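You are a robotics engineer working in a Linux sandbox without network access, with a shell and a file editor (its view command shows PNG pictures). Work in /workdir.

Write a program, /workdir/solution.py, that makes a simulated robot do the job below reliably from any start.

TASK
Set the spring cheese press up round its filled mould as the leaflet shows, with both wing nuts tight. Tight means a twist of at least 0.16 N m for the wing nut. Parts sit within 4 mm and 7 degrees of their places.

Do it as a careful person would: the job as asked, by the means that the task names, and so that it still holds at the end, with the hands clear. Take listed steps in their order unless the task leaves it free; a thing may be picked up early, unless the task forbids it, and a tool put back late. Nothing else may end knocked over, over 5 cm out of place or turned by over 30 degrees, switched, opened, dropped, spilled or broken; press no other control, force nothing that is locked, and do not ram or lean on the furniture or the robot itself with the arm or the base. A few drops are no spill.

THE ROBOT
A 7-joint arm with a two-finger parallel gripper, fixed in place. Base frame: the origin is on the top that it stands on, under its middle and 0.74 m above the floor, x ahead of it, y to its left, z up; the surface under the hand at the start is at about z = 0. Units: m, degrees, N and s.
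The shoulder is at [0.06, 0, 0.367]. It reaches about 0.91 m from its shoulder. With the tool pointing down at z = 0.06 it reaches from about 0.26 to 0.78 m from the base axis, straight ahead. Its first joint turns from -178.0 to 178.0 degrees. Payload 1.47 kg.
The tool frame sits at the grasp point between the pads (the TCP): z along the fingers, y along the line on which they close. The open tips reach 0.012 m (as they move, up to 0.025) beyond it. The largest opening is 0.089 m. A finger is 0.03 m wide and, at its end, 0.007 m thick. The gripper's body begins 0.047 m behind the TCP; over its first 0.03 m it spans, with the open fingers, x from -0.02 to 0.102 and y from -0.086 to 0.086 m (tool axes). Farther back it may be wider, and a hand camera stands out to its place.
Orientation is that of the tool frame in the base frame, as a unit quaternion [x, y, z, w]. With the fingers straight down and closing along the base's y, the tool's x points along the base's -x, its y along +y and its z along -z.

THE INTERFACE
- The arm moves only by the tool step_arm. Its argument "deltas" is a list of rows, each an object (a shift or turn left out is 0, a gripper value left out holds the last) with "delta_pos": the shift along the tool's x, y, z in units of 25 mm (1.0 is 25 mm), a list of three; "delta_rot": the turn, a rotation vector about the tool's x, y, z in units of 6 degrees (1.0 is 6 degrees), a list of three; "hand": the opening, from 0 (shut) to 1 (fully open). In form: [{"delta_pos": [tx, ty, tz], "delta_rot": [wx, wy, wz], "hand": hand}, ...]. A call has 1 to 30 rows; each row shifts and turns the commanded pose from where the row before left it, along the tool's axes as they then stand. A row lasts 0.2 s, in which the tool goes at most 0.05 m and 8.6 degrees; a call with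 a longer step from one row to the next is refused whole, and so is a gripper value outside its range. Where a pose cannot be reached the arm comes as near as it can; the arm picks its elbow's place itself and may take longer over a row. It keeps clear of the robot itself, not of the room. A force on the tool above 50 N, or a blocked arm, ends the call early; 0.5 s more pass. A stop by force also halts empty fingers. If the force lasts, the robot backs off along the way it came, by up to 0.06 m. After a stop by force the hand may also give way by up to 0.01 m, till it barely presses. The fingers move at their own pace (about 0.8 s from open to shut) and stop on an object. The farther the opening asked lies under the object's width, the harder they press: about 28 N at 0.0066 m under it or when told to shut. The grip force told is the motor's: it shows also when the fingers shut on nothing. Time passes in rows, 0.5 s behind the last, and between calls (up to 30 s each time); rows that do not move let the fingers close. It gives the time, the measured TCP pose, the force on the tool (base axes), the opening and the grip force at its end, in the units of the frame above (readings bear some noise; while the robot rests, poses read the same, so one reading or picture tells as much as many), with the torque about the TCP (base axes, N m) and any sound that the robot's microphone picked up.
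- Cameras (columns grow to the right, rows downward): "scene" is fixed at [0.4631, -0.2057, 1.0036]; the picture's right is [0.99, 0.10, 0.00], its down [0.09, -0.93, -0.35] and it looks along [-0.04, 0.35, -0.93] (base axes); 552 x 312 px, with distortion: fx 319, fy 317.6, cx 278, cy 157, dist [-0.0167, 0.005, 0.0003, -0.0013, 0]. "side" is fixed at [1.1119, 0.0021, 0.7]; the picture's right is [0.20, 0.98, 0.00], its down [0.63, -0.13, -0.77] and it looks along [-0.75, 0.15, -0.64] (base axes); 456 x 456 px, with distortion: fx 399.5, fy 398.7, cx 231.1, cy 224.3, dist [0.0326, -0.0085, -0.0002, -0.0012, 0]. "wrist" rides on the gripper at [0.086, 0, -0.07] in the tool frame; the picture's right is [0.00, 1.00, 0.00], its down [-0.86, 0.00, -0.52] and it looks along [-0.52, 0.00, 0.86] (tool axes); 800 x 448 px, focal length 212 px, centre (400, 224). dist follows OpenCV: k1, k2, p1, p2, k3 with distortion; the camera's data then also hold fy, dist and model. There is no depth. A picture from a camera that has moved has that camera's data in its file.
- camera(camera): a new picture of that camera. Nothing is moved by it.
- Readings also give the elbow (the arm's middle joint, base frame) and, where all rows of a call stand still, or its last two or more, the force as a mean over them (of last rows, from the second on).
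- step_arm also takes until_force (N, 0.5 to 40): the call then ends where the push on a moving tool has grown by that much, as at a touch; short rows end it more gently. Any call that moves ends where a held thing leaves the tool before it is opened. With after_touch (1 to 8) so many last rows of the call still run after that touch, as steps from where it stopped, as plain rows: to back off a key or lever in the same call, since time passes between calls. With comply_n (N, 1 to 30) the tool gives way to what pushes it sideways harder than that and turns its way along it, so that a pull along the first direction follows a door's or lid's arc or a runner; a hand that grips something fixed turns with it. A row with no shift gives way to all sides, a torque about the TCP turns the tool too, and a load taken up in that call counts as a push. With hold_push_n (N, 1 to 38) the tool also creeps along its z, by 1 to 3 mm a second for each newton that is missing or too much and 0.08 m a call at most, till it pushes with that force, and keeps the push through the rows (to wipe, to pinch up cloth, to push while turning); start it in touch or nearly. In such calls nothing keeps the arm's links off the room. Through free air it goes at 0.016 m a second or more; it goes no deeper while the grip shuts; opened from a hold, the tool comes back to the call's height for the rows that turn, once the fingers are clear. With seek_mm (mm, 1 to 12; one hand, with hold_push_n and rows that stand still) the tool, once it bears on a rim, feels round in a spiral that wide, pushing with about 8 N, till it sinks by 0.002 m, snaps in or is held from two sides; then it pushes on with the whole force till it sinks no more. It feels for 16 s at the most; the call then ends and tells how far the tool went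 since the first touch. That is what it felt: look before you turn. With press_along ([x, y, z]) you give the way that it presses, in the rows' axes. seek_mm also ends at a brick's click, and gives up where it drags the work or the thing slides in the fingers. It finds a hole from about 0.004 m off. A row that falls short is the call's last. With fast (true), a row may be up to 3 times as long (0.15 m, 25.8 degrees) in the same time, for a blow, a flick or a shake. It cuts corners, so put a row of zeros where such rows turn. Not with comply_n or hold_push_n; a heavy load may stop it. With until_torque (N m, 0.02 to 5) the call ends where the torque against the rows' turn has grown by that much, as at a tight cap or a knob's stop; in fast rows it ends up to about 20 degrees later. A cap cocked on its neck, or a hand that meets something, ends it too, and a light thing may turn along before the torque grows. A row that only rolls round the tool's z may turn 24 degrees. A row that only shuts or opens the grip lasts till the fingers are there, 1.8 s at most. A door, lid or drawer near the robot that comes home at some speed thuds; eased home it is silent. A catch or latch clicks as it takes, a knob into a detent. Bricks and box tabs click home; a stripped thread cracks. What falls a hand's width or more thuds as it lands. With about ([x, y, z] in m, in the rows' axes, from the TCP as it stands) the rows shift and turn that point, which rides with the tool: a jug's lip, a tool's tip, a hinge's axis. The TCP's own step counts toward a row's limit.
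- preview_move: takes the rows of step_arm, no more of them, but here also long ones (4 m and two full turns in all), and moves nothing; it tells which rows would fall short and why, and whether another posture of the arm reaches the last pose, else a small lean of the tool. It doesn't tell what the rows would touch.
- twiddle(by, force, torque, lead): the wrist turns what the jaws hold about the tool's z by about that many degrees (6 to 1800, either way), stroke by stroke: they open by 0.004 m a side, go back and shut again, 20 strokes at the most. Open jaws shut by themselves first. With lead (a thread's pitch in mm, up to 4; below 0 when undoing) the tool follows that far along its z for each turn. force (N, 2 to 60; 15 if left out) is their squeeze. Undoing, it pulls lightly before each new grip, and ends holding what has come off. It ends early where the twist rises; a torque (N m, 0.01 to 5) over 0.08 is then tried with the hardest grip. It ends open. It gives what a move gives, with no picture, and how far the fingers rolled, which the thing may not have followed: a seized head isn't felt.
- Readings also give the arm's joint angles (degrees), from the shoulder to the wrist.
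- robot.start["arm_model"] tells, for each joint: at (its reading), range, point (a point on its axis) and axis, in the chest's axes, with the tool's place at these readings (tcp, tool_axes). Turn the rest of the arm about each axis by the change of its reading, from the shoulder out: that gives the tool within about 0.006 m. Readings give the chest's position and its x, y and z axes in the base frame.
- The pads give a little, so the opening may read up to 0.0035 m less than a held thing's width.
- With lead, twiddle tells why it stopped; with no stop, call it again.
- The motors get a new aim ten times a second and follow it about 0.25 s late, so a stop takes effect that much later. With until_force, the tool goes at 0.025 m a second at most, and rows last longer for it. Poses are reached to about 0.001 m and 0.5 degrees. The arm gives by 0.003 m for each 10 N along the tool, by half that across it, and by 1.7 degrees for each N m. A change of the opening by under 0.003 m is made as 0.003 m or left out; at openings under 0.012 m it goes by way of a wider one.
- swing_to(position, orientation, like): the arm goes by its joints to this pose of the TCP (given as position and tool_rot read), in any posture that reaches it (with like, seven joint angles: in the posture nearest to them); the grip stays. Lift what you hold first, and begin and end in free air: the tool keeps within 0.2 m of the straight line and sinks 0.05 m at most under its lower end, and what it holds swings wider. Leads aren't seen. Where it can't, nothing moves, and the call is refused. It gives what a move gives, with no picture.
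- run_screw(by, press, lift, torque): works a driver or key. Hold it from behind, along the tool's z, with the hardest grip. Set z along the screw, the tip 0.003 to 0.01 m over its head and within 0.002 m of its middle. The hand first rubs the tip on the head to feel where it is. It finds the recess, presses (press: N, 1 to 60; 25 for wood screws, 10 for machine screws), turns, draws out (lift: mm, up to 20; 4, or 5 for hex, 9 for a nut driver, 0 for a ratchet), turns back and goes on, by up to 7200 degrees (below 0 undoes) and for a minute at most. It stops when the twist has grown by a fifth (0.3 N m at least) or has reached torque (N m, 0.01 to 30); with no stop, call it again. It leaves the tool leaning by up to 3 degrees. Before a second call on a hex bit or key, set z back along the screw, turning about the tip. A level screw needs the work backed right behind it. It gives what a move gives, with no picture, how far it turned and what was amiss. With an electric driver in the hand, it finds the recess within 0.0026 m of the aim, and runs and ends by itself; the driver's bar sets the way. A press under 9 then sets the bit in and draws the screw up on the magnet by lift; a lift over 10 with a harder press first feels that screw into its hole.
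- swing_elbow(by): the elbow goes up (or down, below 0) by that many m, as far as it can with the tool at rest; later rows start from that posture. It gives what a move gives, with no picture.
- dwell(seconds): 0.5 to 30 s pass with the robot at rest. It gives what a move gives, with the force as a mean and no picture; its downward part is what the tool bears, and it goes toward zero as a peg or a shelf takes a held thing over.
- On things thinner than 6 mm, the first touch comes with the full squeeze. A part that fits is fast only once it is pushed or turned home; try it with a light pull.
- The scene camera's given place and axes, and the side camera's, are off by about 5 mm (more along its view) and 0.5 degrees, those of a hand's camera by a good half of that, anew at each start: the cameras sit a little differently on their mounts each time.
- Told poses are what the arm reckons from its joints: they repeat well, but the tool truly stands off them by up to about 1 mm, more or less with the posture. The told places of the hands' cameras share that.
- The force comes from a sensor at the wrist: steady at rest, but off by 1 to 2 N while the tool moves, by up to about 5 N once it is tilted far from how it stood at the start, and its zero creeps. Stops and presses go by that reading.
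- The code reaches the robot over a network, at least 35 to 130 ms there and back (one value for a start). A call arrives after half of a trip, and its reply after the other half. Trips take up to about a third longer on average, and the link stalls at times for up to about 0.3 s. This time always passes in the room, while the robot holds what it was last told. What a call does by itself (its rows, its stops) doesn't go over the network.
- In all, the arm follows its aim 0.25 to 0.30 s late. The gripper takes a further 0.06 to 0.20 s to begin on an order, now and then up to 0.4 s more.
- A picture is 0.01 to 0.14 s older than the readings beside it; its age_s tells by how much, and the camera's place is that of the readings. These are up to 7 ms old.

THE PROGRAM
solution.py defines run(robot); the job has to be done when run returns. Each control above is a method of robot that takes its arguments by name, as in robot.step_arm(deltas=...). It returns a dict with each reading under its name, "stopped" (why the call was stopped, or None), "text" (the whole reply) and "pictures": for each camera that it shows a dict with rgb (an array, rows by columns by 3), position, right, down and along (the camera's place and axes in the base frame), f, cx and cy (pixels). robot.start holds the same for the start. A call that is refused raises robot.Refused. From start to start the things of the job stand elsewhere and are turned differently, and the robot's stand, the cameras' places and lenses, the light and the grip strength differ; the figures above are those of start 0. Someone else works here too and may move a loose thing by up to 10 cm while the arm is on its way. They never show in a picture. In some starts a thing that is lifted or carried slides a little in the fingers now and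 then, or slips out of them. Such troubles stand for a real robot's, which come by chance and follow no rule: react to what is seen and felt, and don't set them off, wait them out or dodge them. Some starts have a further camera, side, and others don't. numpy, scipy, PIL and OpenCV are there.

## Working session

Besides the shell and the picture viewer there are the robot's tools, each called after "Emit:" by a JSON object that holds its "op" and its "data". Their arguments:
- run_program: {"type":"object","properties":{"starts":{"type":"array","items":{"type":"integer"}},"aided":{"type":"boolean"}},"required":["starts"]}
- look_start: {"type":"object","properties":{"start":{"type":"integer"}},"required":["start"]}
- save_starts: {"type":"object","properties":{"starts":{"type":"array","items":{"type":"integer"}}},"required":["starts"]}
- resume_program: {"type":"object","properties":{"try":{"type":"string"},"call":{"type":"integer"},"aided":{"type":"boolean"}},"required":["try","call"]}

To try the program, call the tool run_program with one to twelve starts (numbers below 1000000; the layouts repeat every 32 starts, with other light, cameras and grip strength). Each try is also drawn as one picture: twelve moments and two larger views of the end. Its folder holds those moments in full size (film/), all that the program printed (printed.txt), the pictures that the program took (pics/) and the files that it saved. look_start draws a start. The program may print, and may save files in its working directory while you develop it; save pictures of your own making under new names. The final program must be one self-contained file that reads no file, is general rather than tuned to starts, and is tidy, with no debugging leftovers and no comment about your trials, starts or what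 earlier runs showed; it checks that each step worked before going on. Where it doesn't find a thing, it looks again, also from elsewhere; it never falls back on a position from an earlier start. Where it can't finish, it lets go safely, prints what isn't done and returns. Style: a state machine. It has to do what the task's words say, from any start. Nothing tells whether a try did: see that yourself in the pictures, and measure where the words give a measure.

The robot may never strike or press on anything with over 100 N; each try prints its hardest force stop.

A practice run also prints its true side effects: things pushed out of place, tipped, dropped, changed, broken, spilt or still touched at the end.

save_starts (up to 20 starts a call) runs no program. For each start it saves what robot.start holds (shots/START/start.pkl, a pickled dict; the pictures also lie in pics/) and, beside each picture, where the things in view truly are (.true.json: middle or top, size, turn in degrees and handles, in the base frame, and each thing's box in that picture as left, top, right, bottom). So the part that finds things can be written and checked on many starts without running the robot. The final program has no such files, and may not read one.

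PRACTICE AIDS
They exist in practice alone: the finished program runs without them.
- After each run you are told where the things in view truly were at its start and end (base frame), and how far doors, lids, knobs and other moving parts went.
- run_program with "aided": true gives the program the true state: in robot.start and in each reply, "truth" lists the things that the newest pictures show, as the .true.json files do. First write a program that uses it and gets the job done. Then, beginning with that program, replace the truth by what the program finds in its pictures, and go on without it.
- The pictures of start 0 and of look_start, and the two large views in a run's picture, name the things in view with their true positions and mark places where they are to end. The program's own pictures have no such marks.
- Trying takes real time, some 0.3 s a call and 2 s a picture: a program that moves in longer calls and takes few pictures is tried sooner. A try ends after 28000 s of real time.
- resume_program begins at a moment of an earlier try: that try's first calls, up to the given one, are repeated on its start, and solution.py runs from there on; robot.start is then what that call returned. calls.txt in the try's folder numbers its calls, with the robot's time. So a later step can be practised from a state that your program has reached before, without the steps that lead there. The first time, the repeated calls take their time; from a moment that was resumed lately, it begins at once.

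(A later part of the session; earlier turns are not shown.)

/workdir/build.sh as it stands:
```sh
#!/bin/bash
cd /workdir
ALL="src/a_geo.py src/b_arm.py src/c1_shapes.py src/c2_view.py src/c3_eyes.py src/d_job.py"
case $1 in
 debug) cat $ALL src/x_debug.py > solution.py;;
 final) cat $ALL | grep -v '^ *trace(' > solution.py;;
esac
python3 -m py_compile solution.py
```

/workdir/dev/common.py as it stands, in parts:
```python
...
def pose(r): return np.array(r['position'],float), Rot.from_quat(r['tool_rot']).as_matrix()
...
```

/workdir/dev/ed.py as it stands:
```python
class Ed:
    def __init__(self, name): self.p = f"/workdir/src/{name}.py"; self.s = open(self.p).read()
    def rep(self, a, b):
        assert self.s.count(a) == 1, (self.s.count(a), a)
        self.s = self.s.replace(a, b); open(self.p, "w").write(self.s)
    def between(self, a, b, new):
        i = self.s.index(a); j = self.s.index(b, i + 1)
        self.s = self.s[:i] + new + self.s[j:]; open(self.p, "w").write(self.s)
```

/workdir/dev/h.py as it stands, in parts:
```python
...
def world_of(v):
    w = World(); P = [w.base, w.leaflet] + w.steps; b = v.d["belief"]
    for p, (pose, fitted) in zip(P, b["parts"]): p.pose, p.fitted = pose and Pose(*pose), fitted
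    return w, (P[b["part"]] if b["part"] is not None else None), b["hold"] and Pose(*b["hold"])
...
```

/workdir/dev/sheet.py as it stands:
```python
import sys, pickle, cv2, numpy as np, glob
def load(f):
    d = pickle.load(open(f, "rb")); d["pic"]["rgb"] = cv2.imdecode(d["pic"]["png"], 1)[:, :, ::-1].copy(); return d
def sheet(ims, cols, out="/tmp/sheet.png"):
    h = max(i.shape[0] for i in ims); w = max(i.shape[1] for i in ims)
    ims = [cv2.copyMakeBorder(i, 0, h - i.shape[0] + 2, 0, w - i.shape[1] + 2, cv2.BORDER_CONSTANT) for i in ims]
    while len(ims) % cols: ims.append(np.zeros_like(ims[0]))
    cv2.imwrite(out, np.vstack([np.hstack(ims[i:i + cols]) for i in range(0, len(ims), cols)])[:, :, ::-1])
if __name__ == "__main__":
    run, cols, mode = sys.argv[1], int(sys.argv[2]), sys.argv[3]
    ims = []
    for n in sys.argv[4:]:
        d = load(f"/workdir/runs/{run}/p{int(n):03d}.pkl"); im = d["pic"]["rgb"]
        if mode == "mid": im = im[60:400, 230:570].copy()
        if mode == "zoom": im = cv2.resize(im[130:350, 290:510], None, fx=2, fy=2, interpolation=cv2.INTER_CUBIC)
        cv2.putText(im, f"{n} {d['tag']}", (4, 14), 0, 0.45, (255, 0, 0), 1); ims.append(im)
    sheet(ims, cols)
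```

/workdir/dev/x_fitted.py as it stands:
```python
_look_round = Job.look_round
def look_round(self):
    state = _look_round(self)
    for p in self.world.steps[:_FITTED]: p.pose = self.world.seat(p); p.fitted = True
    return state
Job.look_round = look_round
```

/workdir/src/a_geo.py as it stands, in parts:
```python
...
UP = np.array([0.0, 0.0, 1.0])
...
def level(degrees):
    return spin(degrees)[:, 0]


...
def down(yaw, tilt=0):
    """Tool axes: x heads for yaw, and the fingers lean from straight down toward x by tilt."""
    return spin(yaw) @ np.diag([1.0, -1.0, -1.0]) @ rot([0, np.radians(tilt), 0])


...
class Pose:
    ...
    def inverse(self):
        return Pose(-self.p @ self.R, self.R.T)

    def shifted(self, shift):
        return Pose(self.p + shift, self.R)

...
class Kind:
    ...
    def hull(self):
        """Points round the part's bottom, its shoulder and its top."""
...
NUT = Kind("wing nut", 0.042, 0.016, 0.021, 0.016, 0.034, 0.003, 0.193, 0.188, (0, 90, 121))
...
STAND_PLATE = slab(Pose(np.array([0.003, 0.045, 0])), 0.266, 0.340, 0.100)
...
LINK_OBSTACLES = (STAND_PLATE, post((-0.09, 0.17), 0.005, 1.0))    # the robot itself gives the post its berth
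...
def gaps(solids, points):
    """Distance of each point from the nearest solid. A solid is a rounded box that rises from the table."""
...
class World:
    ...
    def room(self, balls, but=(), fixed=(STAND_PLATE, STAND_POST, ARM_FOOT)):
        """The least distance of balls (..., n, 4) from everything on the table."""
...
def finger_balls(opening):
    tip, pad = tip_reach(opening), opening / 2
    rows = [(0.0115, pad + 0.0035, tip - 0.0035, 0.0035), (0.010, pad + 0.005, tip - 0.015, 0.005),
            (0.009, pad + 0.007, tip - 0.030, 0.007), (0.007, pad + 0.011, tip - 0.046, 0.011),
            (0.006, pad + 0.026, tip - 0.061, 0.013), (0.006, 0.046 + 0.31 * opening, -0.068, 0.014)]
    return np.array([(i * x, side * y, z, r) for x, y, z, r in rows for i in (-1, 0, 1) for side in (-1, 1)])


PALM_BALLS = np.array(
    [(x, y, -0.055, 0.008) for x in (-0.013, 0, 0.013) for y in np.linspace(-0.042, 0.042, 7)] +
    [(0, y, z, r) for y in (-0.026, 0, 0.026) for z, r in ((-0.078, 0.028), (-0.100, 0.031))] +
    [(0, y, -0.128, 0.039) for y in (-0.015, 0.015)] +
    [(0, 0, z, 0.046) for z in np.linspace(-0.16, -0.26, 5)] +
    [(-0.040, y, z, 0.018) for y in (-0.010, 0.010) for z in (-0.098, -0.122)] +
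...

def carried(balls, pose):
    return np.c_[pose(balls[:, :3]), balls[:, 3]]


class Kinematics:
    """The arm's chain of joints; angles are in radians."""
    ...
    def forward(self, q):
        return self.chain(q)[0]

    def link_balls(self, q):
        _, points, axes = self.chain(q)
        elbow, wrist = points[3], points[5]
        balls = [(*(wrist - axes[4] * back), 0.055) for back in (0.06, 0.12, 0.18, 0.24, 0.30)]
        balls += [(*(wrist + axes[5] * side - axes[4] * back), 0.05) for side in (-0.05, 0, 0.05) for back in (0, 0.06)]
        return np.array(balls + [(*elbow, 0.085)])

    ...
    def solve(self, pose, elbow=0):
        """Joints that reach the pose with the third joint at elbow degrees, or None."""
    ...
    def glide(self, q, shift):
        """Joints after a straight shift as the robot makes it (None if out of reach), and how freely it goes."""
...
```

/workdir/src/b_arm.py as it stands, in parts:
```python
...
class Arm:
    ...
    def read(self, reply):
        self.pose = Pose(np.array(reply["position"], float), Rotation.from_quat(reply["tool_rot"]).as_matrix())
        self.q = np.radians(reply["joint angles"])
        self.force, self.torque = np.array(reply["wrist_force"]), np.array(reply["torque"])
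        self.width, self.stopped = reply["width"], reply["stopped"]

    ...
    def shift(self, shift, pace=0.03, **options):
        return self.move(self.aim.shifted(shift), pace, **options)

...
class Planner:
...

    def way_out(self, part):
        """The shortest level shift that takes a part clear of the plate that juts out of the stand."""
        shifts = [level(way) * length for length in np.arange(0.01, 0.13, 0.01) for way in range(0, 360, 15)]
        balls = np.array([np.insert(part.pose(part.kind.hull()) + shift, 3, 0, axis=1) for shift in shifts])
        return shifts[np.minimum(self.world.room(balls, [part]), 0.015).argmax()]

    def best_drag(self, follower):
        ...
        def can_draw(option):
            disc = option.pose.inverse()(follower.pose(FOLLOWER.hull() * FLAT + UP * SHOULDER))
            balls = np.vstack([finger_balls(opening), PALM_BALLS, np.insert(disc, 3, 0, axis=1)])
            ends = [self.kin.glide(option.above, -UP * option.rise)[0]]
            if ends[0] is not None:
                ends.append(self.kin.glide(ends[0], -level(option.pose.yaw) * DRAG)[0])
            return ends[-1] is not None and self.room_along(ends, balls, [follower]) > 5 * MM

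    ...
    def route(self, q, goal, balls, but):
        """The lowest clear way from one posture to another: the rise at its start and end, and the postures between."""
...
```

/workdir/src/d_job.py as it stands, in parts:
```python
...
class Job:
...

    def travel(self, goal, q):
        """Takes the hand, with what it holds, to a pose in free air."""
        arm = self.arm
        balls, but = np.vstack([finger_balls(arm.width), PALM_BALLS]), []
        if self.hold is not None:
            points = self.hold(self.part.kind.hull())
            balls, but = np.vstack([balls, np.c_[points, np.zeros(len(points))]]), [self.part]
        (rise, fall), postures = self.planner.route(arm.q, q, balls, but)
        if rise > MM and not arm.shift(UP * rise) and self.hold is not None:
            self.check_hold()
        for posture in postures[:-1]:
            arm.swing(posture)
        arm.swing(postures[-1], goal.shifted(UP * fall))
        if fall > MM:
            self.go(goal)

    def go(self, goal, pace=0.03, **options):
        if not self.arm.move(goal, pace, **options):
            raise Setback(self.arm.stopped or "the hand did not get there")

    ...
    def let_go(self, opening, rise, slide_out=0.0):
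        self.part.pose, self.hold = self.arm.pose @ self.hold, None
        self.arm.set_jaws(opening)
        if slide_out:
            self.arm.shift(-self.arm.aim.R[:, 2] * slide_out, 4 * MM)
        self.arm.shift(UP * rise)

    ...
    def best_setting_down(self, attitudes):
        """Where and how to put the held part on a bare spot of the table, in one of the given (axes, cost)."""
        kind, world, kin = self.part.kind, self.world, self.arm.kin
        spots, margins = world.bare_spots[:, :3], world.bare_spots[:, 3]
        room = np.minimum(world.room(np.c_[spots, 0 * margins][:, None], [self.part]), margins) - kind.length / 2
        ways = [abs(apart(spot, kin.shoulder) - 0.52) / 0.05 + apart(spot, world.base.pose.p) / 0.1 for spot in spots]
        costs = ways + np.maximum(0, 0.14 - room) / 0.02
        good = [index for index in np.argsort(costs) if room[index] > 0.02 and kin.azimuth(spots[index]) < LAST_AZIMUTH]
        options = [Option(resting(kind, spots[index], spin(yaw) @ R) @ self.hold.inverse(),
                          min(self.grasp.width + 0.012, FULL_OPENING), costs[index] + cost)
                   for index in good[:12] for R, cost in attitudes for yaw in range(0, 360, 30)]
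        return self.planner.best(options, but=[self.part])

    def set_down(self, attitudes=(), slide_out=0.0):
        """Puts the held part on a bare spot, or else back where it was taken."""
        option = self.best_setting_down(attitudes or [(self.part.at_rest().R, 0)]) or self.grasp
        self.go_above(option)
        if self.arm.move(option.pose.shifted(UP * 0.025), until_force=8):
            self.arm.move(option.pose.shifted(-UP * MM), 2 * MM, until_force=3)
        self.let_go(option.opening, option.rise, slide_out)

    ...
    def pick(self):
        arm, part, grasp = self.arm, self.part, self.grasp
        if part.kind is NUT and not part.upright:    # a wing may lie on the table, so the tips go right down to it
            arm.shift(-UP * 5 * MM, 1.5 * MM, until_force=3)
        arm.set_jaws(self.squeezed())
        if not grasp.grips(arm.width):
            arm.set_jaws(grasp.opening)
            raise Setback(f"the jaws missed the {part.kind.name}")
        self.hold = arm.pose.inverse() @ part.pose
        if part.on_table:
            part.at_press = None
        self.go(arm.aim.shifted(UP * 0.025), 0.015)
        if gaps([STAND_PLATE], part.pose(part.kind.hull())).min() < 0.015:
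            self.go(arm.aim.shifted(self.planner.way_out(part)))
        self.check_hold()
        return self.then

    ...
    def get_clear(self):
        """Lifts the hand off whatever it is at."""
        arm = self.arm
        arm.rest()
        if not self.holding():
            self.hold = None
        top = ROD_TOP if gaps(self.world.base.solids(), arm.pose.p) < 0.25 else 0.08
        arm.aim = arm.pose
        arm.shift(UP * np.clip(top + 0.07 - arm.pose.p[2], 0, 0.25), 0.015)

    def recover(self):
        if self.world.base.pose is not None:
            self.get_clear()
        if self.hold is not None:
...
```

```bash
cd /workdir/dev; cat > r381.py <<'EOF'
exec(open("/workdir/dev/h.py").read())
exec(open("/workdir/src/d_job.py").read())
st = pickle.load(open("/workdir/shots/29/start.pkl", "rb"))
d = load("/workdir/runs/060_start381/p090.pkl")
class V: pass
v = V(); v.d = d
w, part, hold = world_of(v)
kin = Kinematics(st); pl = Planner(kin, w)
print("leaflet", w.leaflet.pose.p, w.leaflet.pose.yaw, "part", part.pose.p, part.pose.lean)
for q in ([-31, 57, -1, 86, 37, 66, 33], [-31, 54, -2, 88, 37, 68, 34], [-31, 32, -3, 87, 34, 87, 45]):
    q = np.radians(q); P = kin.forward(q)
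    print(P.p, "yaw", P.yaw, "lean", P.lean)
    for width in (0.0575, 0.042):
        print("  fingers", w.room(carried(finger_balls(width), P), [part]) * 1e3, "palm", w.room(carried(PALM_BALLS, P), [part]) * 1e3, "links", w.room(kin.link_balls(q), [part], LINK_OBSTACLES) * 1e3)
    for h in (0.14, 0.2, 0.26, 0.3, 0.34):
        g, f = kin.glide(q, UP * max(0, h - P.p[2]))
        if g is None: print("  ", h, None); continue
        G = kin.forward(g)
        print("  ", h, "fingers", w.room(carried(finger_balls(0.042), G), [part]) * 1e3, "palm", w.room(carried(PALM_BALLS, G), [part]) * 1e3, "links", w.room(kin.link_balls(g), [part], LINK_OBSTACLES) * 1e3)
EOF
python3 r381.py; cat ../src/c3_eyes.py
```

```text
leaflet [ 0.77 -0.02  0.  ] -133.82343506342627 part [ 0.56 -0.19  0.01] 90.01185837322345
[ 0.56 -0.18  0.02] yaw -88.85713086374415 lean 140.52491933039676
  fingers 2.2872615944788706 palm 0.49588307061758374 links 51.59930392070015
  fingers 6.530974032791379 palm 0.49588307061758374 links 51.59930392070015
   0.14 fingers 10.322096862680302 palm 0.4958843588142442 links 57.244111423136275
   0.2 fingers 16.875880740364543 palm 0.4958844207135077 links 60.639574082308286
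   0.26 fingers 42.373227997874764 palm 0.49588464520604336 links 64.11131492332326
   0.3 fingers 67.61041783590265 palm 0.49588496542955773 links 66.42317179591588
   0.34 fingers 72.68152633250847 palm 0.49588558267436855 links 68.7273858313097
[ 0.55 -0.18  0.04] yaw -90.41183765521497 lean 140.05276173803455
  fingers 9.6278226251062 palm 1.8260250741597845 links 52.49503300065776
  fingers 13.805727017093236 palm 1.8260250741597845 links 52.49503300065776
   0.14 fingers 17.612126301907708 palm 1.8260263073381218 links 57.36246916928926
   0.2 fingers 21.465184304619044 palm 1.8260263772227754 links 60.80543327532654
   0.26 fingers 46.47583512765234 palm 1.8260265905982038 links 64.33027976308429
   0.3 fingers 69.64025881993153 palm 1.8260268891845817 links 66.67929543476308
   0.34 fingers 75.38071393436364 palm 1.82602745772735 links 69.02179749315967
[ 0.56 -0.17  0.27] yaw -88.33120685430407 lean 139.89789096462266
  fingers 45.33275235425544 palm -0.12887433530657522 links 63.40251398968526
  fingers 47.03916041014584 palm -0.12887433530657522 links 63.40251398968526
   0.14 fingers 47.03916041014584 palm -0.12887433530657522 links 63.40251398968526
   0.2 fingers 47.03916041014584 palm -0.12887433530657522 links 63.40251398968526
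   0.26 fingers 47.03916041014584 palm -0.12887433530657522 links 63.40251398968526
   0.3 fingers 67.31311543933437 palm -0.1288731234113244 links 65.34998233492743
   0.34 fingers 72.215671662348 palm -0.12887228965559328 links 67.71994527321382


# ---------------------------------------------------------------- finding things

def table_grid(views, reach, cell):
    """Points of the table, up to a reach beyond the places of the views."""
    places = np.array([view.camera.p[:2] for view in views])
    x, y = np.meshgrid(*(np.arange(low - reach, high + reach, cell) for low, high in zip(places.min(0), places.max(0))))
    return np.dstack([x, y, 0 * x])


def learn_table_colour(views, calibration):
    """The table is the large thing in view with the coolest colour."""
    warmth, light = np.array([view.warmth for view in views]), np.array([view.light for view in views])
    counts, levels = np.histogram(warmth[light > 3.7], np.arange(-0.5, 0.3, 0.01))
    counts = ndimage.gaussian_filter1d(counts.astype(float), 1.5)
    peaks = (counts == ndimage.maximum_filter1d(counts, 5)) & (counts > 0.15 * counts.max())
    calibration.warmth = levels[np.argmax(peaks)] + 0.005
    calibration.light = np.median(light[np.abs(warmth - calibration.warmth) < 0.05])


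def learn_mount(views, calibration):
    """Finds how the camera sits on its mount.

    The open fingers give its shift. Its turn is that by which the table's grain lies alike in all views."""
    rows = np.vstack([np.c_[view.told.R, np.eye(3)] for view in views] + [0.2 * np.eye(6)[3:]])
    to_tool = np.concatenate([view.tool.p - view.told.p for view in views] + [np.zeros(3)])
    told, calibration.offset = np.linalg.lstsq(rows, to_tool, rcond=None)[0].reshape(2, 3)
    seen = np.median([view.camera.inverse()(FingerFit(view).solve(12000).pose.p) for view in views], axis=0)

    def mount(turn):
        return Pose(told - rot(turn) @ seen, rot(turn))

    cell, turn = 1.5 * MM, np.zeros(3)
    calibration.mount = mount(turn)
    grid = table_grid(views, 0.35, cell)
    for pyramid in (1, 0):
        tops = []
        for view in views:
            pixels, eye = view.project(grid), view.camera.p
            table = cv2.erode((blur(view.warmth, 1.3) < calibration.warmth + 0.1).astype(np.float32), np.ones((5, 5)))
            near = np.linalg.norm(grid - eye, axis=2) < 1.7 * eye[2]
            good = ((sample(table, pixels) > 0.99) & near).astype(np.float32)
            light = sample(view.light, pixels) * good
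            fine, coarse = (blur(light, sigma) / (blur(good, sigma) + 1e-4) for sigma in (1, 4))
            tops.append(((128 + 127 * np.tanh(15 * (fine - coarse) * good)).astype(np.uint8),
                         cv2.erode(good.astype(np.uint8), np.ones((25, 25)))))
        matches = []
        for i, j in zip(*np.tril_indices(len(views), -1)):
            spots = cv2.goodFeaturesToTrack(tops[i][0], 60, 0.02, 15, mask=tops[i][1] & tops[j][1], blockSize=15)
            if spots is not None:
                others, found, _ = cv2.calcOpticalFlowPyrLK(tops[i][0], tops[j][0], spots, None,
                                                            winSize=(31, 31), maxLevel=pyramid)
                matches.append([(view, view.project(grid[0, 0] + np.insert(cells[found > 0], 2, 0, axis=1) * cell))
                                for view, cells in ((views[i], spots), (views[j], others))])

        def misses(turn):
            calibration.mount = mount(turn)
            offsets = [(a.on_table(in_a) - b.on_table(in_b))[:, :2].ravel() for (a, in_a), (b, in_b) in matches]
            return np.concatenate(offsets + [turn * 0.1]) / MM

        turn = optimize.least_squares(misses, turn, loss="cauchy", f_scale=0.7, x_scale=MM).x
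        calibration.mount = mount(turn)


class Chart:
    """The table from above, put together from several views."""
    CELL = 3 * MM

    def __init__(self, views):
        self.views, self.grid = views, table_grid(views, 0.65, self.CELL)
        self.shown, self.bare = self.through(0)

    def through(self, height):
        """The cells that are in view at a height, and those through which the bare table is seen."""
        shown = self.weights(height, []) > 0
        return shown.any(0).astype(np.float32), (self.layers(height, View.bare) * shown).max(0)

    def layers(self, height, image_of):
        return np.array([sample(image_of(view), view.project(self.grid + UP * height)) for view in self.views])

    def weights(self, height, things):
        """How well each view shows each cell."""
        slants = np.array([np.linalg.norm(self.grid - view.camera.p, axis=2) / view.camera.p[2] for view in self.views])
        return (self.layers(height, lambda view: view.open_table(things)) > 0.9) * ramp(slants, 2.6, 1.3)

    def gaps(self, solids):
        return np.array([gaps(solids, row) for row in self.grid])

    def peaks(self, scores, count, span):
        rows, columns = np.nonzero((scores == ndimage.maximum_filter(scores, span)) & (scores > 0))
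        order = np.argsort(-scores[rows, columns])[:count]
        return list(zip(rows[order], columns[order]))

    def footprints(self, kind, solids):
        """Likely poses of a large part, with their scores: the table is covered under it and bare round it."""
        size = np.arange(-90, 91) * self.CELL
        cells = np.dstack([*np.meshgrid(size, size), np.zeros((len(size), len(size)))])
        bare = np.maximum(self.bare, self.through({LEAFLET: 0, FOLLOWER: SHOULDER}.get(kind, kind.height - 2 * MM))[1])
        covered = self.shown * (1 - bare)

        def share(image, zone):
            return cv2.filter2D(image, -1, zone / zone.sum(), borderType=cv2.BORDER_CONSTANT)

        best, yaws = np.zeros((2, *bare.shape))
        for yaw in [0] if kind.is_round else range(0, 360 if kind is LEAFLET else 180, 4):
            gap = gaps(Part(kind, Pose(np.zeros(3), spin(yaw))).solids()[:1], cells - UP)
            inside, band = (gap < -2 * MM) & (gap > -0.04), (gap > 4 * MM) & (gap < 0.016)
            if kind is LEAFLET:    # only its front and one of its corners need show
                depth, along = cells @ level(yaw + 90) + kind.width / 2, cells @ level(yaw)
                corners = [share(bare, band & (depth > 0) & (depth < 0.04) & (side * along > 0)) *
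                           share(covered, inside & (depth < 0.04) & (side * along > kind.length / 2 - 0.03))
                           for side in (-1, 1)]
                front = share(covered, inside & (depth < 0.04)) * share(bare, band & (depth < 0))
                scores = (front * np.maximum(*corners)) ** 2
            else:
                scores = share(covered, inside) * share(bare, band)
            best, yaws = np.maximum(best, scores), np.where(scores > best, yaw, yaws)
        best *= self.gaps(solids) > 0.01
        return [(best[cell], [resting(kind, self.grid[cell], tipped(yaws[cell], lean)) for lean in kind.leans])
                for cell in self.peaks(best, 6, 21)]

    def cue(self, kind, view):
        """Where a view shows a spot like a small part: brass for a nut, dark for a collar, sparkling for a spring."""
        dark = ramp(surroundings(view.light) - view.light, 0.15, 0.5)
        grey = ramp(view.warmth - surroundings(view.warmth), 0.03, 0.14)
        return blur(view.likeness(kind) * {NUT: 1, COLLAR: dark, SPRING: grey * (1 - dark)}[kind], 1)

    def spots(self, kind, solids, things):
        """Likely places of a small part, with their scores and the poses that it may have there."""
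        height = min(kind.height, kind.width) / 2
        weights = self.weights(height, things)
        cue = (self.layers(height, lambda view: self.cue(kind, view)) * weights).sum(0) / (weights.sum(0) + 0.5)
        scores = 1.7 * (blur(cue, 1.5) - blur(cue, 6)) * (blur(self.bare, 10) > 0.5) * (self.gaps(solids) > 4 * MM)
        return [(scores[cell], ways_to_rest(kind, self.grid[cell])) for cell in self.peaks(scores, 6, 9)]


class Eyes:
    """Finds the parts in pictures and notes their poses in the world."""
    LEAST_MERIT = {BASE: 0.3, LEAFLET: 0.14, DISH: 0.18, MOULD: 0.28, FOLLOWER: 0.28, BAR: 0.35,
                   SPRING: 0.12, COLLAR: 0.25, NUT: 0.25}
    LEAST_QUALITY = {BASE: 0.17, DISH: 0.27, MOULD: 0.27, FOLLOWER: 0.25, BAR: 0.5,
                     SPRING: 0.17, COLLAR: 0.2, NUT: 0.17}
    LEAST_ON_PRESS = (0.4, 0.27)    # for the large parts, and for those on a rod

    def __init__(self, arm, world):
        self.arm, self.world, self.calibration = arm, world, Calibration()
        self.strictness = 1.0    # is lowered while the search goes badly

    def look(self):
        return View(self.arm.picture(), self.arm.pose, self.arm.width, self.calibration)

    def placed(self, but=()):
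        return [part for part in self.world.known() + [self.world.leaflet] if part.pose is not None and part not in but]

    def things(self, but=()):
        return [(part.pose, SHAPES[part.kind]) for part in self.placed(but)]

    def fit(self, part, prior, views, shift, turn, lift=0.3 * MM, tries=600):
        """Fits a resting part that may be off its prior pose by a shift, a turn round the upright, and a lift."""
        turn = 0 if part.kind.is_round and prior.lean < 20 else turn
        leans = np.degrees(lift / np.maximum([part.kind.width, part.kind.length], 0.06))
        frame, spread = Pose(prior(UP * part.kind.height / 2), spin(prior.yaw)), (shift, shift, lift, *leans, turn)
        return best_fit(part.kind, prior, frame, spread, views, self.things([part]), tries)

    def or_leaning(self, part, fit, near, views):
        """A fit, or, if it is a poor one of a large loose part, a better one in which that leans on something."""
        if part.kind not in (DISH, MOULD, FOLLOWER, BAR) or fit.quality > 0.55:
            return fit
        priors = ways_to_lean(part.kind, near(UP * part.kind.height / 2), near.yaw)
        fits = [self.fit(part, prior, views, 5 * MM, 4, 8 * MM) for prior in priors]
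        return likeliest([fit] + [other for other in fits if other.quality > 0.38])

    def candidates(self, part, chart):
        """Poses that a part may have on the table, the likeliest first."""
        others = self.placed([part] + self.world.steps * (part is self.world.base))
        solids = [STAND_FOOT] + self.world.backdrop() + [solid for other in others for solid in other.solids()]
        large = part.kind.width > 0.025
        places = chart.footprints(part.kind, solids) if large else chart.spots(part.kind, solids, self.things())
        found = []
        for score, priors in places:
            fits = [self.fit(part, prior, chart.views, *((8 * MM, 3) if large else (4 * MM, 15))) for prior in priors]
            fit = max(fits, key=lambda fit: fit.quality)
            if score > 0.4:
                fit = self.or_leaning(part, fit, fit.pose, chart.views)
            if gaps(solids, Part(part.kind, fit.pose).middle) > 5 * MM:
                found.append((score * fit.quality, fit.pose))
        trace("  CANDIDATES", part.kind.name, [round(float(merit), 2) for merit, _ in found])
        least = self.LEAST_MERIT[part.kind] * self.strictness
        return [pose for merit, pose in sorted(found, key=lambda entry: -entry[0]) if merit > least]

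    def get_bearings(self, views):
        """Learns the camera and finds the base and the leaflet. Returns the chart of the views."""
        learn_table_colour(views, self.calibration)
        learn_mount(views, self.calibration)
        trace("  MOUNT", self.calibration.mount.p * 1e3, np.degrees(rotvec(self.calibration.mount.R)), self.calibration.warmth, self.calibration.light)
        world, chart = self.world, Chart(views)
        for part in (world.base, world.leaflet):
            for pose in self.candidates(part, chart)[:1]:
                turned = part.kind is BASE and part.pose is not None and abs(wrap(pose.yaw - part.pose.yaw)) > 90
                world.place(part, pose @ Pose(np.zeros(3), spin(180 * turned)))
        return chart

    def search(self, views):
        """Finds the loose parts, the large ones first, and the bare spots between them."""
        world = self.world
        loose = [part for part in world.steps if not part.fitted]
        for part in loose:
            part.pose = None
        chart = self.get_bearings(views)
        for kind in (BAR, FOLLOWER, MOULD, DISH, NUT, COLLAR, SPRING):
            parts = [part for part in loose if part.kind is kind]
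            poses = self.candidates(parts[0], chart) if parts else []
            for part in reversed(parts):    # if one of a pair is missing, it is the one that was last in the hand
                part.pose = poses[0] if poses else None
                poses = [pose for pose in poses if apart(Part(kind, pose).middle, part.middle) > 0.014]
        known = chart.gaps([STAND_PLATE] + [solid for part in self.placed() for solid in part.solids()]) < 0.03
        margin = ndimage.distance_transform_edt((blur(chart.bare, 2) > 0.5) | known) * chart.CELL
        spots = np.dstack([chart.grid, margin])[::10, ::10].reshape(-1, 4)
        world.bare_spots = spots[spots[:, 3] > 0.05]
        trace("  FOUND", world)

    def accept(self, part, fit, least=None):
        """Notes a fit's pose if the fit is good, and says whether it is."""
        trace("  FIT", part.kind.name, fit)
        good = fit.quality > (least or self.LEAST_QUALITY[part.kind])
        if good:
            self.world.place(part, fit.pose)
        return good

    def find_on_press(self, part, priors, views):
        """Whether a part is seen near one of the given poses."""
        fits = [self.fit(part, prior, views, 4 * MM, 15, 3 * MM) for prior in priors]
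        return self.accept(part, max(fits, key=lambda fit: fit.quality), self.LEAST_ON_PRESS[bool(part.rod)])

    def find(self, part, view):
        """Fits a part close to where it is believed to be; it may have tipped over, or lean on something."""
        kind = part.kind
        shift, turn = {BASE: (2 * MM, 1), BAR: (5 * MM, 4)}.get(kind, (5 * MM, 10))
        if part.on_table:
            fit = self.fit(part, part.at_rest(), [view], shift, turn, tries=2000)
            if part.rod and fit.quality < 0.45:
                fit = likeliest([fit] + [self.fit(part, prior, [view], shift, 15)
                                         for prior in ways_to_rest(kind, part.middle)])
            fit = self.or_leaning(part, fit, part.pose, [view])
        else:
            fit = self.fit(part, part.pose, [view], shift, turn, 2 * MM, 2000)
        if not self.accept(part, fit):
            raise Setback(f"the {kind.name} is not where it was")

    def in_hand(self, part, hold, view):
        """The held part's pose in the tool frame; it may have slid down or turned a little between the pads."""
        frame = Pose(view.tool(UP * 0.015), spin(heading(np.cross(UP, view.tool.R[:, 1]))))
        spread = (1.5 * MM, 0.7 * MM, 3 * MM, 1.5, 2, 1)
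        if part.kind is DISH:
            spread = (2.5 * MM, 2.5 * MM, 3 * MM, 2, 2, 3)
        if part.rod:
            spread = (0.4 * MM, 0.5 * MM, 2 * MM, 0.5, 1, 8 if part.kind is NUT else 0)
        priors = [(view.tool @ hold).shifted(-UP * slid)
                  for slid in np.arange(0, part.kind.height - part.kind.tips_at, 7 * MM)]
        fit = likeliest([best_fit(part.kind, prior, frame, spread, [view], self.things([part]), 2000)
                         for prior in priors])
        trace("  HAND", part.kind.name, fit)
        if fit.quality > self.LEAST_QUALITY[part.kind]:
            hold = view.tool.inverse() @ fit.pose
        view.in_the_way.append((view.tool @ hold, SHAPES[part.kind]))
        return hold

    def on_seat(self, part, view):
        """Whether a part is seen in its place in the press."""
        height = part.pose.p[2] if part.kind is NUT else part.kind.seat
        part.pose = Pose(self.world.seat(part).p * FLAT + UP * height, spin(part.pose.yaw))
        self.find(self.world.base, view)
        prior = Pose(self.world.seat(part).p * FLAT + UP * height, part.pose.R)
        shift, turn = 0.6 * MM if part.rod else 2.5 * MM, 20 if part.kind is NUT else 1
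        fit = self.fit(part, prior, [view], shift, turn, 2 * MM, 2000)
        return self.accept(part, fit, self.LEAST_ON_PRESS[bool(part.rod)]) and self.world.seated(part)
```

```bash
cd /workdir; python3 - <<'EOF'
import sys; sys.path.insert(0, 'dev')
from ed import Ed
e = Ed('b_arm')
e.rep('''    def way_out(self, part):
        """The shortest level shift that takes a part clear of the plate that juts out of the stand."""
        shifts = [level(way) * length for length in np.arange(0.01, 0.13, 0.01) for way in range(0, 360, 15)]
        balls = np.array([np.insert(part.pose(part.kind.hull()) + shift, 3, 0, axis=1) for shift in shifts])
        return shifts[np.minimum(self.world.room(balls, [part]), 0.015).argmax()]
''', '''    def way_out(self, balls, but):
        """The shortest level shift that gives balls some room."""
        shifts = [level(way) * length for length in np.arange(0, 0.13, 0.01) for way in range(0, 360, 15)]
        room = self.world.room(np.array([carried(balls, Pose(shift)) for shift in shifts]), but)
        return shifts[np.minimum(room, 0.015).argmax()]
''')
e.rep('''            balls = np.vstack([finger_balls(opening), PALM_BALLS, np.insert(disc, 3, 0, axis=1)])
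''', '''            balls = np.vstack([finger_balls(opening), PALM_BALLS, dots(disc)])
''')
e = Ed('a_geo')
e.rep('''def carried(balls, pose):
''', '''def dots(points):
    return np.insert(points, 3, 0, axis=1)


def carried(balls, pose):
''')
e = Ed('d_job')
e.rep('''    def travel(self, goal, q):
        """Takes the hand, with what it holds, to a pose in free air."""
        arm = self.arm
        balls, but = np.vstack([finger_balls(arm.width), PALM_BALLS]), []
        if self.hold is not None:
            points = self.hold(self.part.kind.hull())
            balls, but = np.vstack([balls, np.c_[points, np.zeros(len(points))]]), [self.part]
        (rise, fall), postures = self.planner.route(arm.q, q, balls, but)
''', '''    def load(self):
        """The hand and what it holds, as balls in the tool frame, and a list of the parts that go along with it."""
        parts = [] if self.hold is None else [self.part]
        held = [dots(self.hold(part.kind.hull())) for part in parts]
        return np.vstack([finger_balls(self.arm.width), PALM_BALLS, *held]), parts

    def travel(self, goal, q):
        """Takes the hand, with what it holds, to a pose in free air."""
        arm = self.arm
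        (rise, fall), postures = self.planner.route(arm.q, q, *self.load())
''')
e.rep('''        room = np.minimum(world.room(np.c_[spots, 0 * margins][:, None], [self.part]), margins) - kind.length / 2
''', '''        room = np.minimum(world.room(dots(spots)[:, None], [self.part]), margins) - kind.length / 2
''')
e.rep('''        if gaps([STAND_PLATE], part.pose(part.kind.hull())).min() < 0.015:
            self.go(arm.aim.shifted(self.planner.way_out(part)))
''', '''        hull = part.pose(part.kind.hull())
        if gaps([STAND_PLATE], hull).min() < 0.015:    # the plate juts out over the table
            self.go(arm.aim.shifted(self.planner.way_out(dots(hull), [part])))
''')
e.rep('''        """Lifts the hand off whatever it is at."""
''', '''        """Lifts the hand off whatever it is at, and draws it back from what is still near it."""
''')
e.rep('''        arm.shift(UP * np.clip(top + 0.07 - arm.pose.p[2], 0, 0.25), 0.015)
''', '''        arm.shift(UP * np.clip(top + 0.07 - arm.pose.p[2], 0, 0.25), 0.015)
        balls, parts = self.load()
        wrist = arm.kin.link_balls(arm.q)[:3]
        arm.shift(self.planner.way_out(np.vstack([carried(balls, arm.pose), wrist]), parts), until_force=8)
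''')
e.rep('''        if self.hold is not None:
            self.set_down()
        self.arm.shift(UP * max(0, 0.32 - self.arm.pose.p[2]))
''', '''        if self.hold is not None and self.setbacks <= self.MOST_SETBACKS:
            self.set_down()
        elif self.hold is not None:    # there was no way to a bare spot
            self.arm.shift(-UP * self.arm.pose.p[2], until_force=3)
            self.let_go(self.grasp.opening, self.grasp.rise)
        self.arm.shift(UP * max(0, 0.32 - self.arm.pose.p[2]))
''')
EOF
grep -n "way_out\|np.insert(.*3, 0" src/*.py dev/*.py | head; grep -n -B12 -A12 "finds no way" runs/060_start386/log.txt | cut -c1-230; grep -n "relocate\|STATE pick" runs/060_start381/log.txt | tail -3; tail -45 runs/060_start381/calls.txt | head -20 | cut -c1-150
```

```text
src/a_geo.py:322:    return np.insert(points, 3, 0, axis=1)
src/b_arm.py:191:    def way_out(self, balls, but):
src/d_job.py:266:            self.go(arm.aim.shifted(self.planner.way_out(dots(hull), [part])))
src/d_job.py:446:        arm.shift(self.planner.way_out(np.vstack([carried(balls, arm.pose), wrist]), parts), until_force=8)
dev/b28.py:15:        balls = np.insert(part.pose(FOLLOWER.hull()) + shift, 3, 0, axis=1)
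223-STATE check_fit cross bar
224-  PIC 30 
225-  FIT base q 0.63 err [-0.4  0.6 -0.2] yaw 0.4 lean 0/0
226-  FIT cross bar q 0.75 err [-1.   0.3  0.6] yaw -0.3 lean 0/0
227-STATE note_fit cross bar
228-STATE choose cross bar
229-STATE plan spring
230-STATE approach spring
231-  207.0 set_jaws p [0.4396 0.1631 0.2517] e [ 0.3 -0.4  0.8] [-0.2  0.   0.1] F [ 0.2 -0.1  0. ] T [ 0.01  0.05 -0.01] w 0.0319 [ 21  -5   2 136  -1  49  19]   
232-  208.7 swing p [0.4459 0.166  0.3603] e [0.1 0.3 0.3] [-0.1 -0.2 -0. ] F [ 0.  -0.2 -0.1] T [ 0.03  0.02 -0.01] w 0.0319 [ 21 -11   2 123   0  68  18]   
233-  209.9 swing p [0.4686 0.0967 0.3601] e [ 0.1 -0.2  0.1] [0.1 0.  0.1] F [ 0.2 -0.3 -0.2] T [0.04 0.05 0.  ] w 0.0319 [ 13 -11   0 123   0  68  -2]   
234-  215.5 swing p [0.2922 0.0479 0.1114] e [ 0.3 -0.6 -0.4] [-0.   0.1  0. ] F [-0.3  0.1 -0.5] T [ 0.   -0.02  0.  ] w 0.0319 [-96  37  94 164 -60  48  38]   
235:SETBACK the arm finds no way there
236-STATE recover spring
237-  216.8 rest p [0.2921 0.048  0.1113] e [ 0.2 -0.5 -0.5] [ 0.1  0.3 -0. ] F [-0.1 -0.1 -0.3] T [ 0.02  0.   -0.01] w 0.0319 [-96  37  94 164 -59  48  38]   
238-  219.6 follow p [0.2912 0.0484 0.2634] e [-0.9  0.4  0.4] [ 0.  -0.3  0. ] F [-0.1  0.  -0.6] T [ 0.    0.01 -0.01] w 0.0319 [-111   58  130  156  -38   82   34]   
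239-STATE survey spring
240-  221.0 set_jaws p [0.2913 0.0484 0.2632] e [-0.8  0.4  0.2] [ 0.  -0.2  0. ] F [-0.1 -0.1 -0.4] T [ 0.03  0.   -0.01] w 0.0889 [-111   58  130  156  -38   82   34]   
241-  PIC 31 
242-  226.1 swing p [0.4196 0.0021 0.3099] e [-0.3  0.2 -0.1] [-0.1 -0.1  0.2] F [ 0.3 -0.2  0.3] T [0.03 0.08 0.  ] w 0.0889 [  0 -20   0 140   0  60  35]   
243-  PIC 32 
244-  228.8 swing p [0.4883 0.0402 0.3099] e [ 0.3  0.4 -0.1] [ 0.  -0.1 -0. ] F [ 1.9 -0.7  1.3] T [0.04 0.34 0.12] w 0.0889 [  3 -21  -1 151  33  26 -55]   
245-  PIC 33 
246-  231.1 swing p [0.4352 0.2656 0.3099] e [-0.  -0.2 -0.1] [ 0.1 -0.1  0. ] F [ 1.8 -0.6  0.2] T [0.05 0.26 0.13] w 0.0889 [ 33 -15   0 146  34  25 -56]   
247-  PIC 34 
591:STATE pick collar
633:STATE pick wing nut
637:STATE relocate wing nut
329 628.1 s step_arm
330 629.0 s step_arm
331 630.6 s step_arm
332 631.9 s step_arm
333 632.9 s step_arm
334 633.0 s camera
335 634.6 s step_arm
336 636.5 s step_arm
337 639.3 s swing_to
338 641.5 s step_arm
339 641.6 s camera
340 645.3 s step_arm
341 645.4 s camera
342 647.5 s step_arm
343 648.9 s step_arm
344 650.1 s step_arm
345 651.2 s step_arm
346 652.9 s dwell
347 656.5 s step_arm
348 658.2 s dwell
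```

```bash
cd /workdir; ./build.sh debug; echo "_FITTED = 8" >> solution.py; cat dev/x_fitted.py >> solution.py; python3 -m py_compile solution.py
```

```text
(no output)
```

Emit:
{"op": "resume_program", "data": {"try": "060_start381", "call": 334, "aided": true}}

```text
start 381: the program ran to its end; ended at 1154 s after 270 calls; force stops 0; side effects: none; picture: runs/061_start381/film.png
truly, at the start (base frame, m): press base middle [0.559, 0.125, 0.096], turned 142.0 degrees; drip dish middle [0.612, 0.407, 0.01], turned -165.0 degrees; filled cheese mould middle [0.764, 0.224, 0.036], turned -178.0 degrees; cheese follower middle [0.204, 0.011, 0.022], turned 127.0 degrees; cross bar middle [0.347, 0.296, 0.009], turned -135.0 degrees; press spring middle [0.359, 0.146, 0.014], turned 15.0 degrees; thrust collar middle [0.586, 0.287, 0.005], turned 141.0 degrees; press spring middle [0.438, -0.026, 0.014], turned 171.0 degrees; thrust collar middle [0.412, 0.024, 0.005], turned -113.0 degrees; wing nut middle [0.49, -0.089, 0.008], turned 1.0 degrees; wing nut middle [0.561, -0.174, 0.008], turned -180.0 degrees; cheese press leaflet middle [0.768, -0.022, 0.133], turned -134.0 degrees
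truly, at the end (base frame, m): press base middle [0.558, 0.124, 0.096], turned 142.0 degrees; drip dish middle [0.558, 0.124, 0.042], turned 175.0 degrees; filled cheese mould middle [0.558, 0.125, 0.071], turned 174.0 degrees; cheese follower middle [0.558, 0.125, 0.103], turned -176.0 degrees; cross bar middle [0.558, 0.124, 0.134], turned 142.0 degrees; press spring middle [0.627, 0.07, 0.157], turned 119.0 degrees; thrust collar middle [0.488, 0.178, 0.176], turned -149.0 degrees; press spring middle [0.489, 0.179, 0.157], turned -121.0 degrees; thrust collar middle [0.628, 0.07, 0.175], turned -60.0 degrees; wing nut middle [0.489, 0.178, 0.191], turned -120.0 degrees; wing nut middle [0.628, 0.07, 0.191], turned 71.0 degrees; cheese press leaflet middle [0.768, -0.021, 0.133], turned -134.0 degrees
The press is set up, and both wing nuts are tight.
```

```bash
cd /workdir/dev; cat > r381b.py <<'EOF'
exec(open("/workdir/dev/r381.py").read().split("for q in")[0])
q = np.radians([-31, 32, -3, 87, 34, 87, 45]); P = kin.forward(q)
hold = Pose(*d["belief"]["tool"]).inverse() @ part.pose
balls = np.vstack([finger_balls(0.042), PALM_BALLS, dots(hold(NUT.hull()))])
goal = kin.solve(Pose(np.array([0.42, -0.1, 0.13]), down(-20, 30)))
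for step in range(2):
    try: print("route", pl.route(q, goal, balls, [part])[0])
    except Setback as e: print("refused:", e)
    shift = pl.way_out(np.vstack([carried(balls, kin.forward(q)), kin.link_balls(q)[:3]]), [part]); print("shift", shift * 1e3)
    q = kin.glide(q, shift)[0]
EOF
python3 r381b.py; cd ..; ./build.sh debug
```

```text
leaflet [ 0.77 -0.02  0.  ] -133.82343506342627 part [ 0.56 -0.19  0.01] 90.01185837322345
refused: there is no clear way for the arm
shift [-5.18 19.32  0.  ]
route [0, 0]
shift [0. 0. 0.]
```

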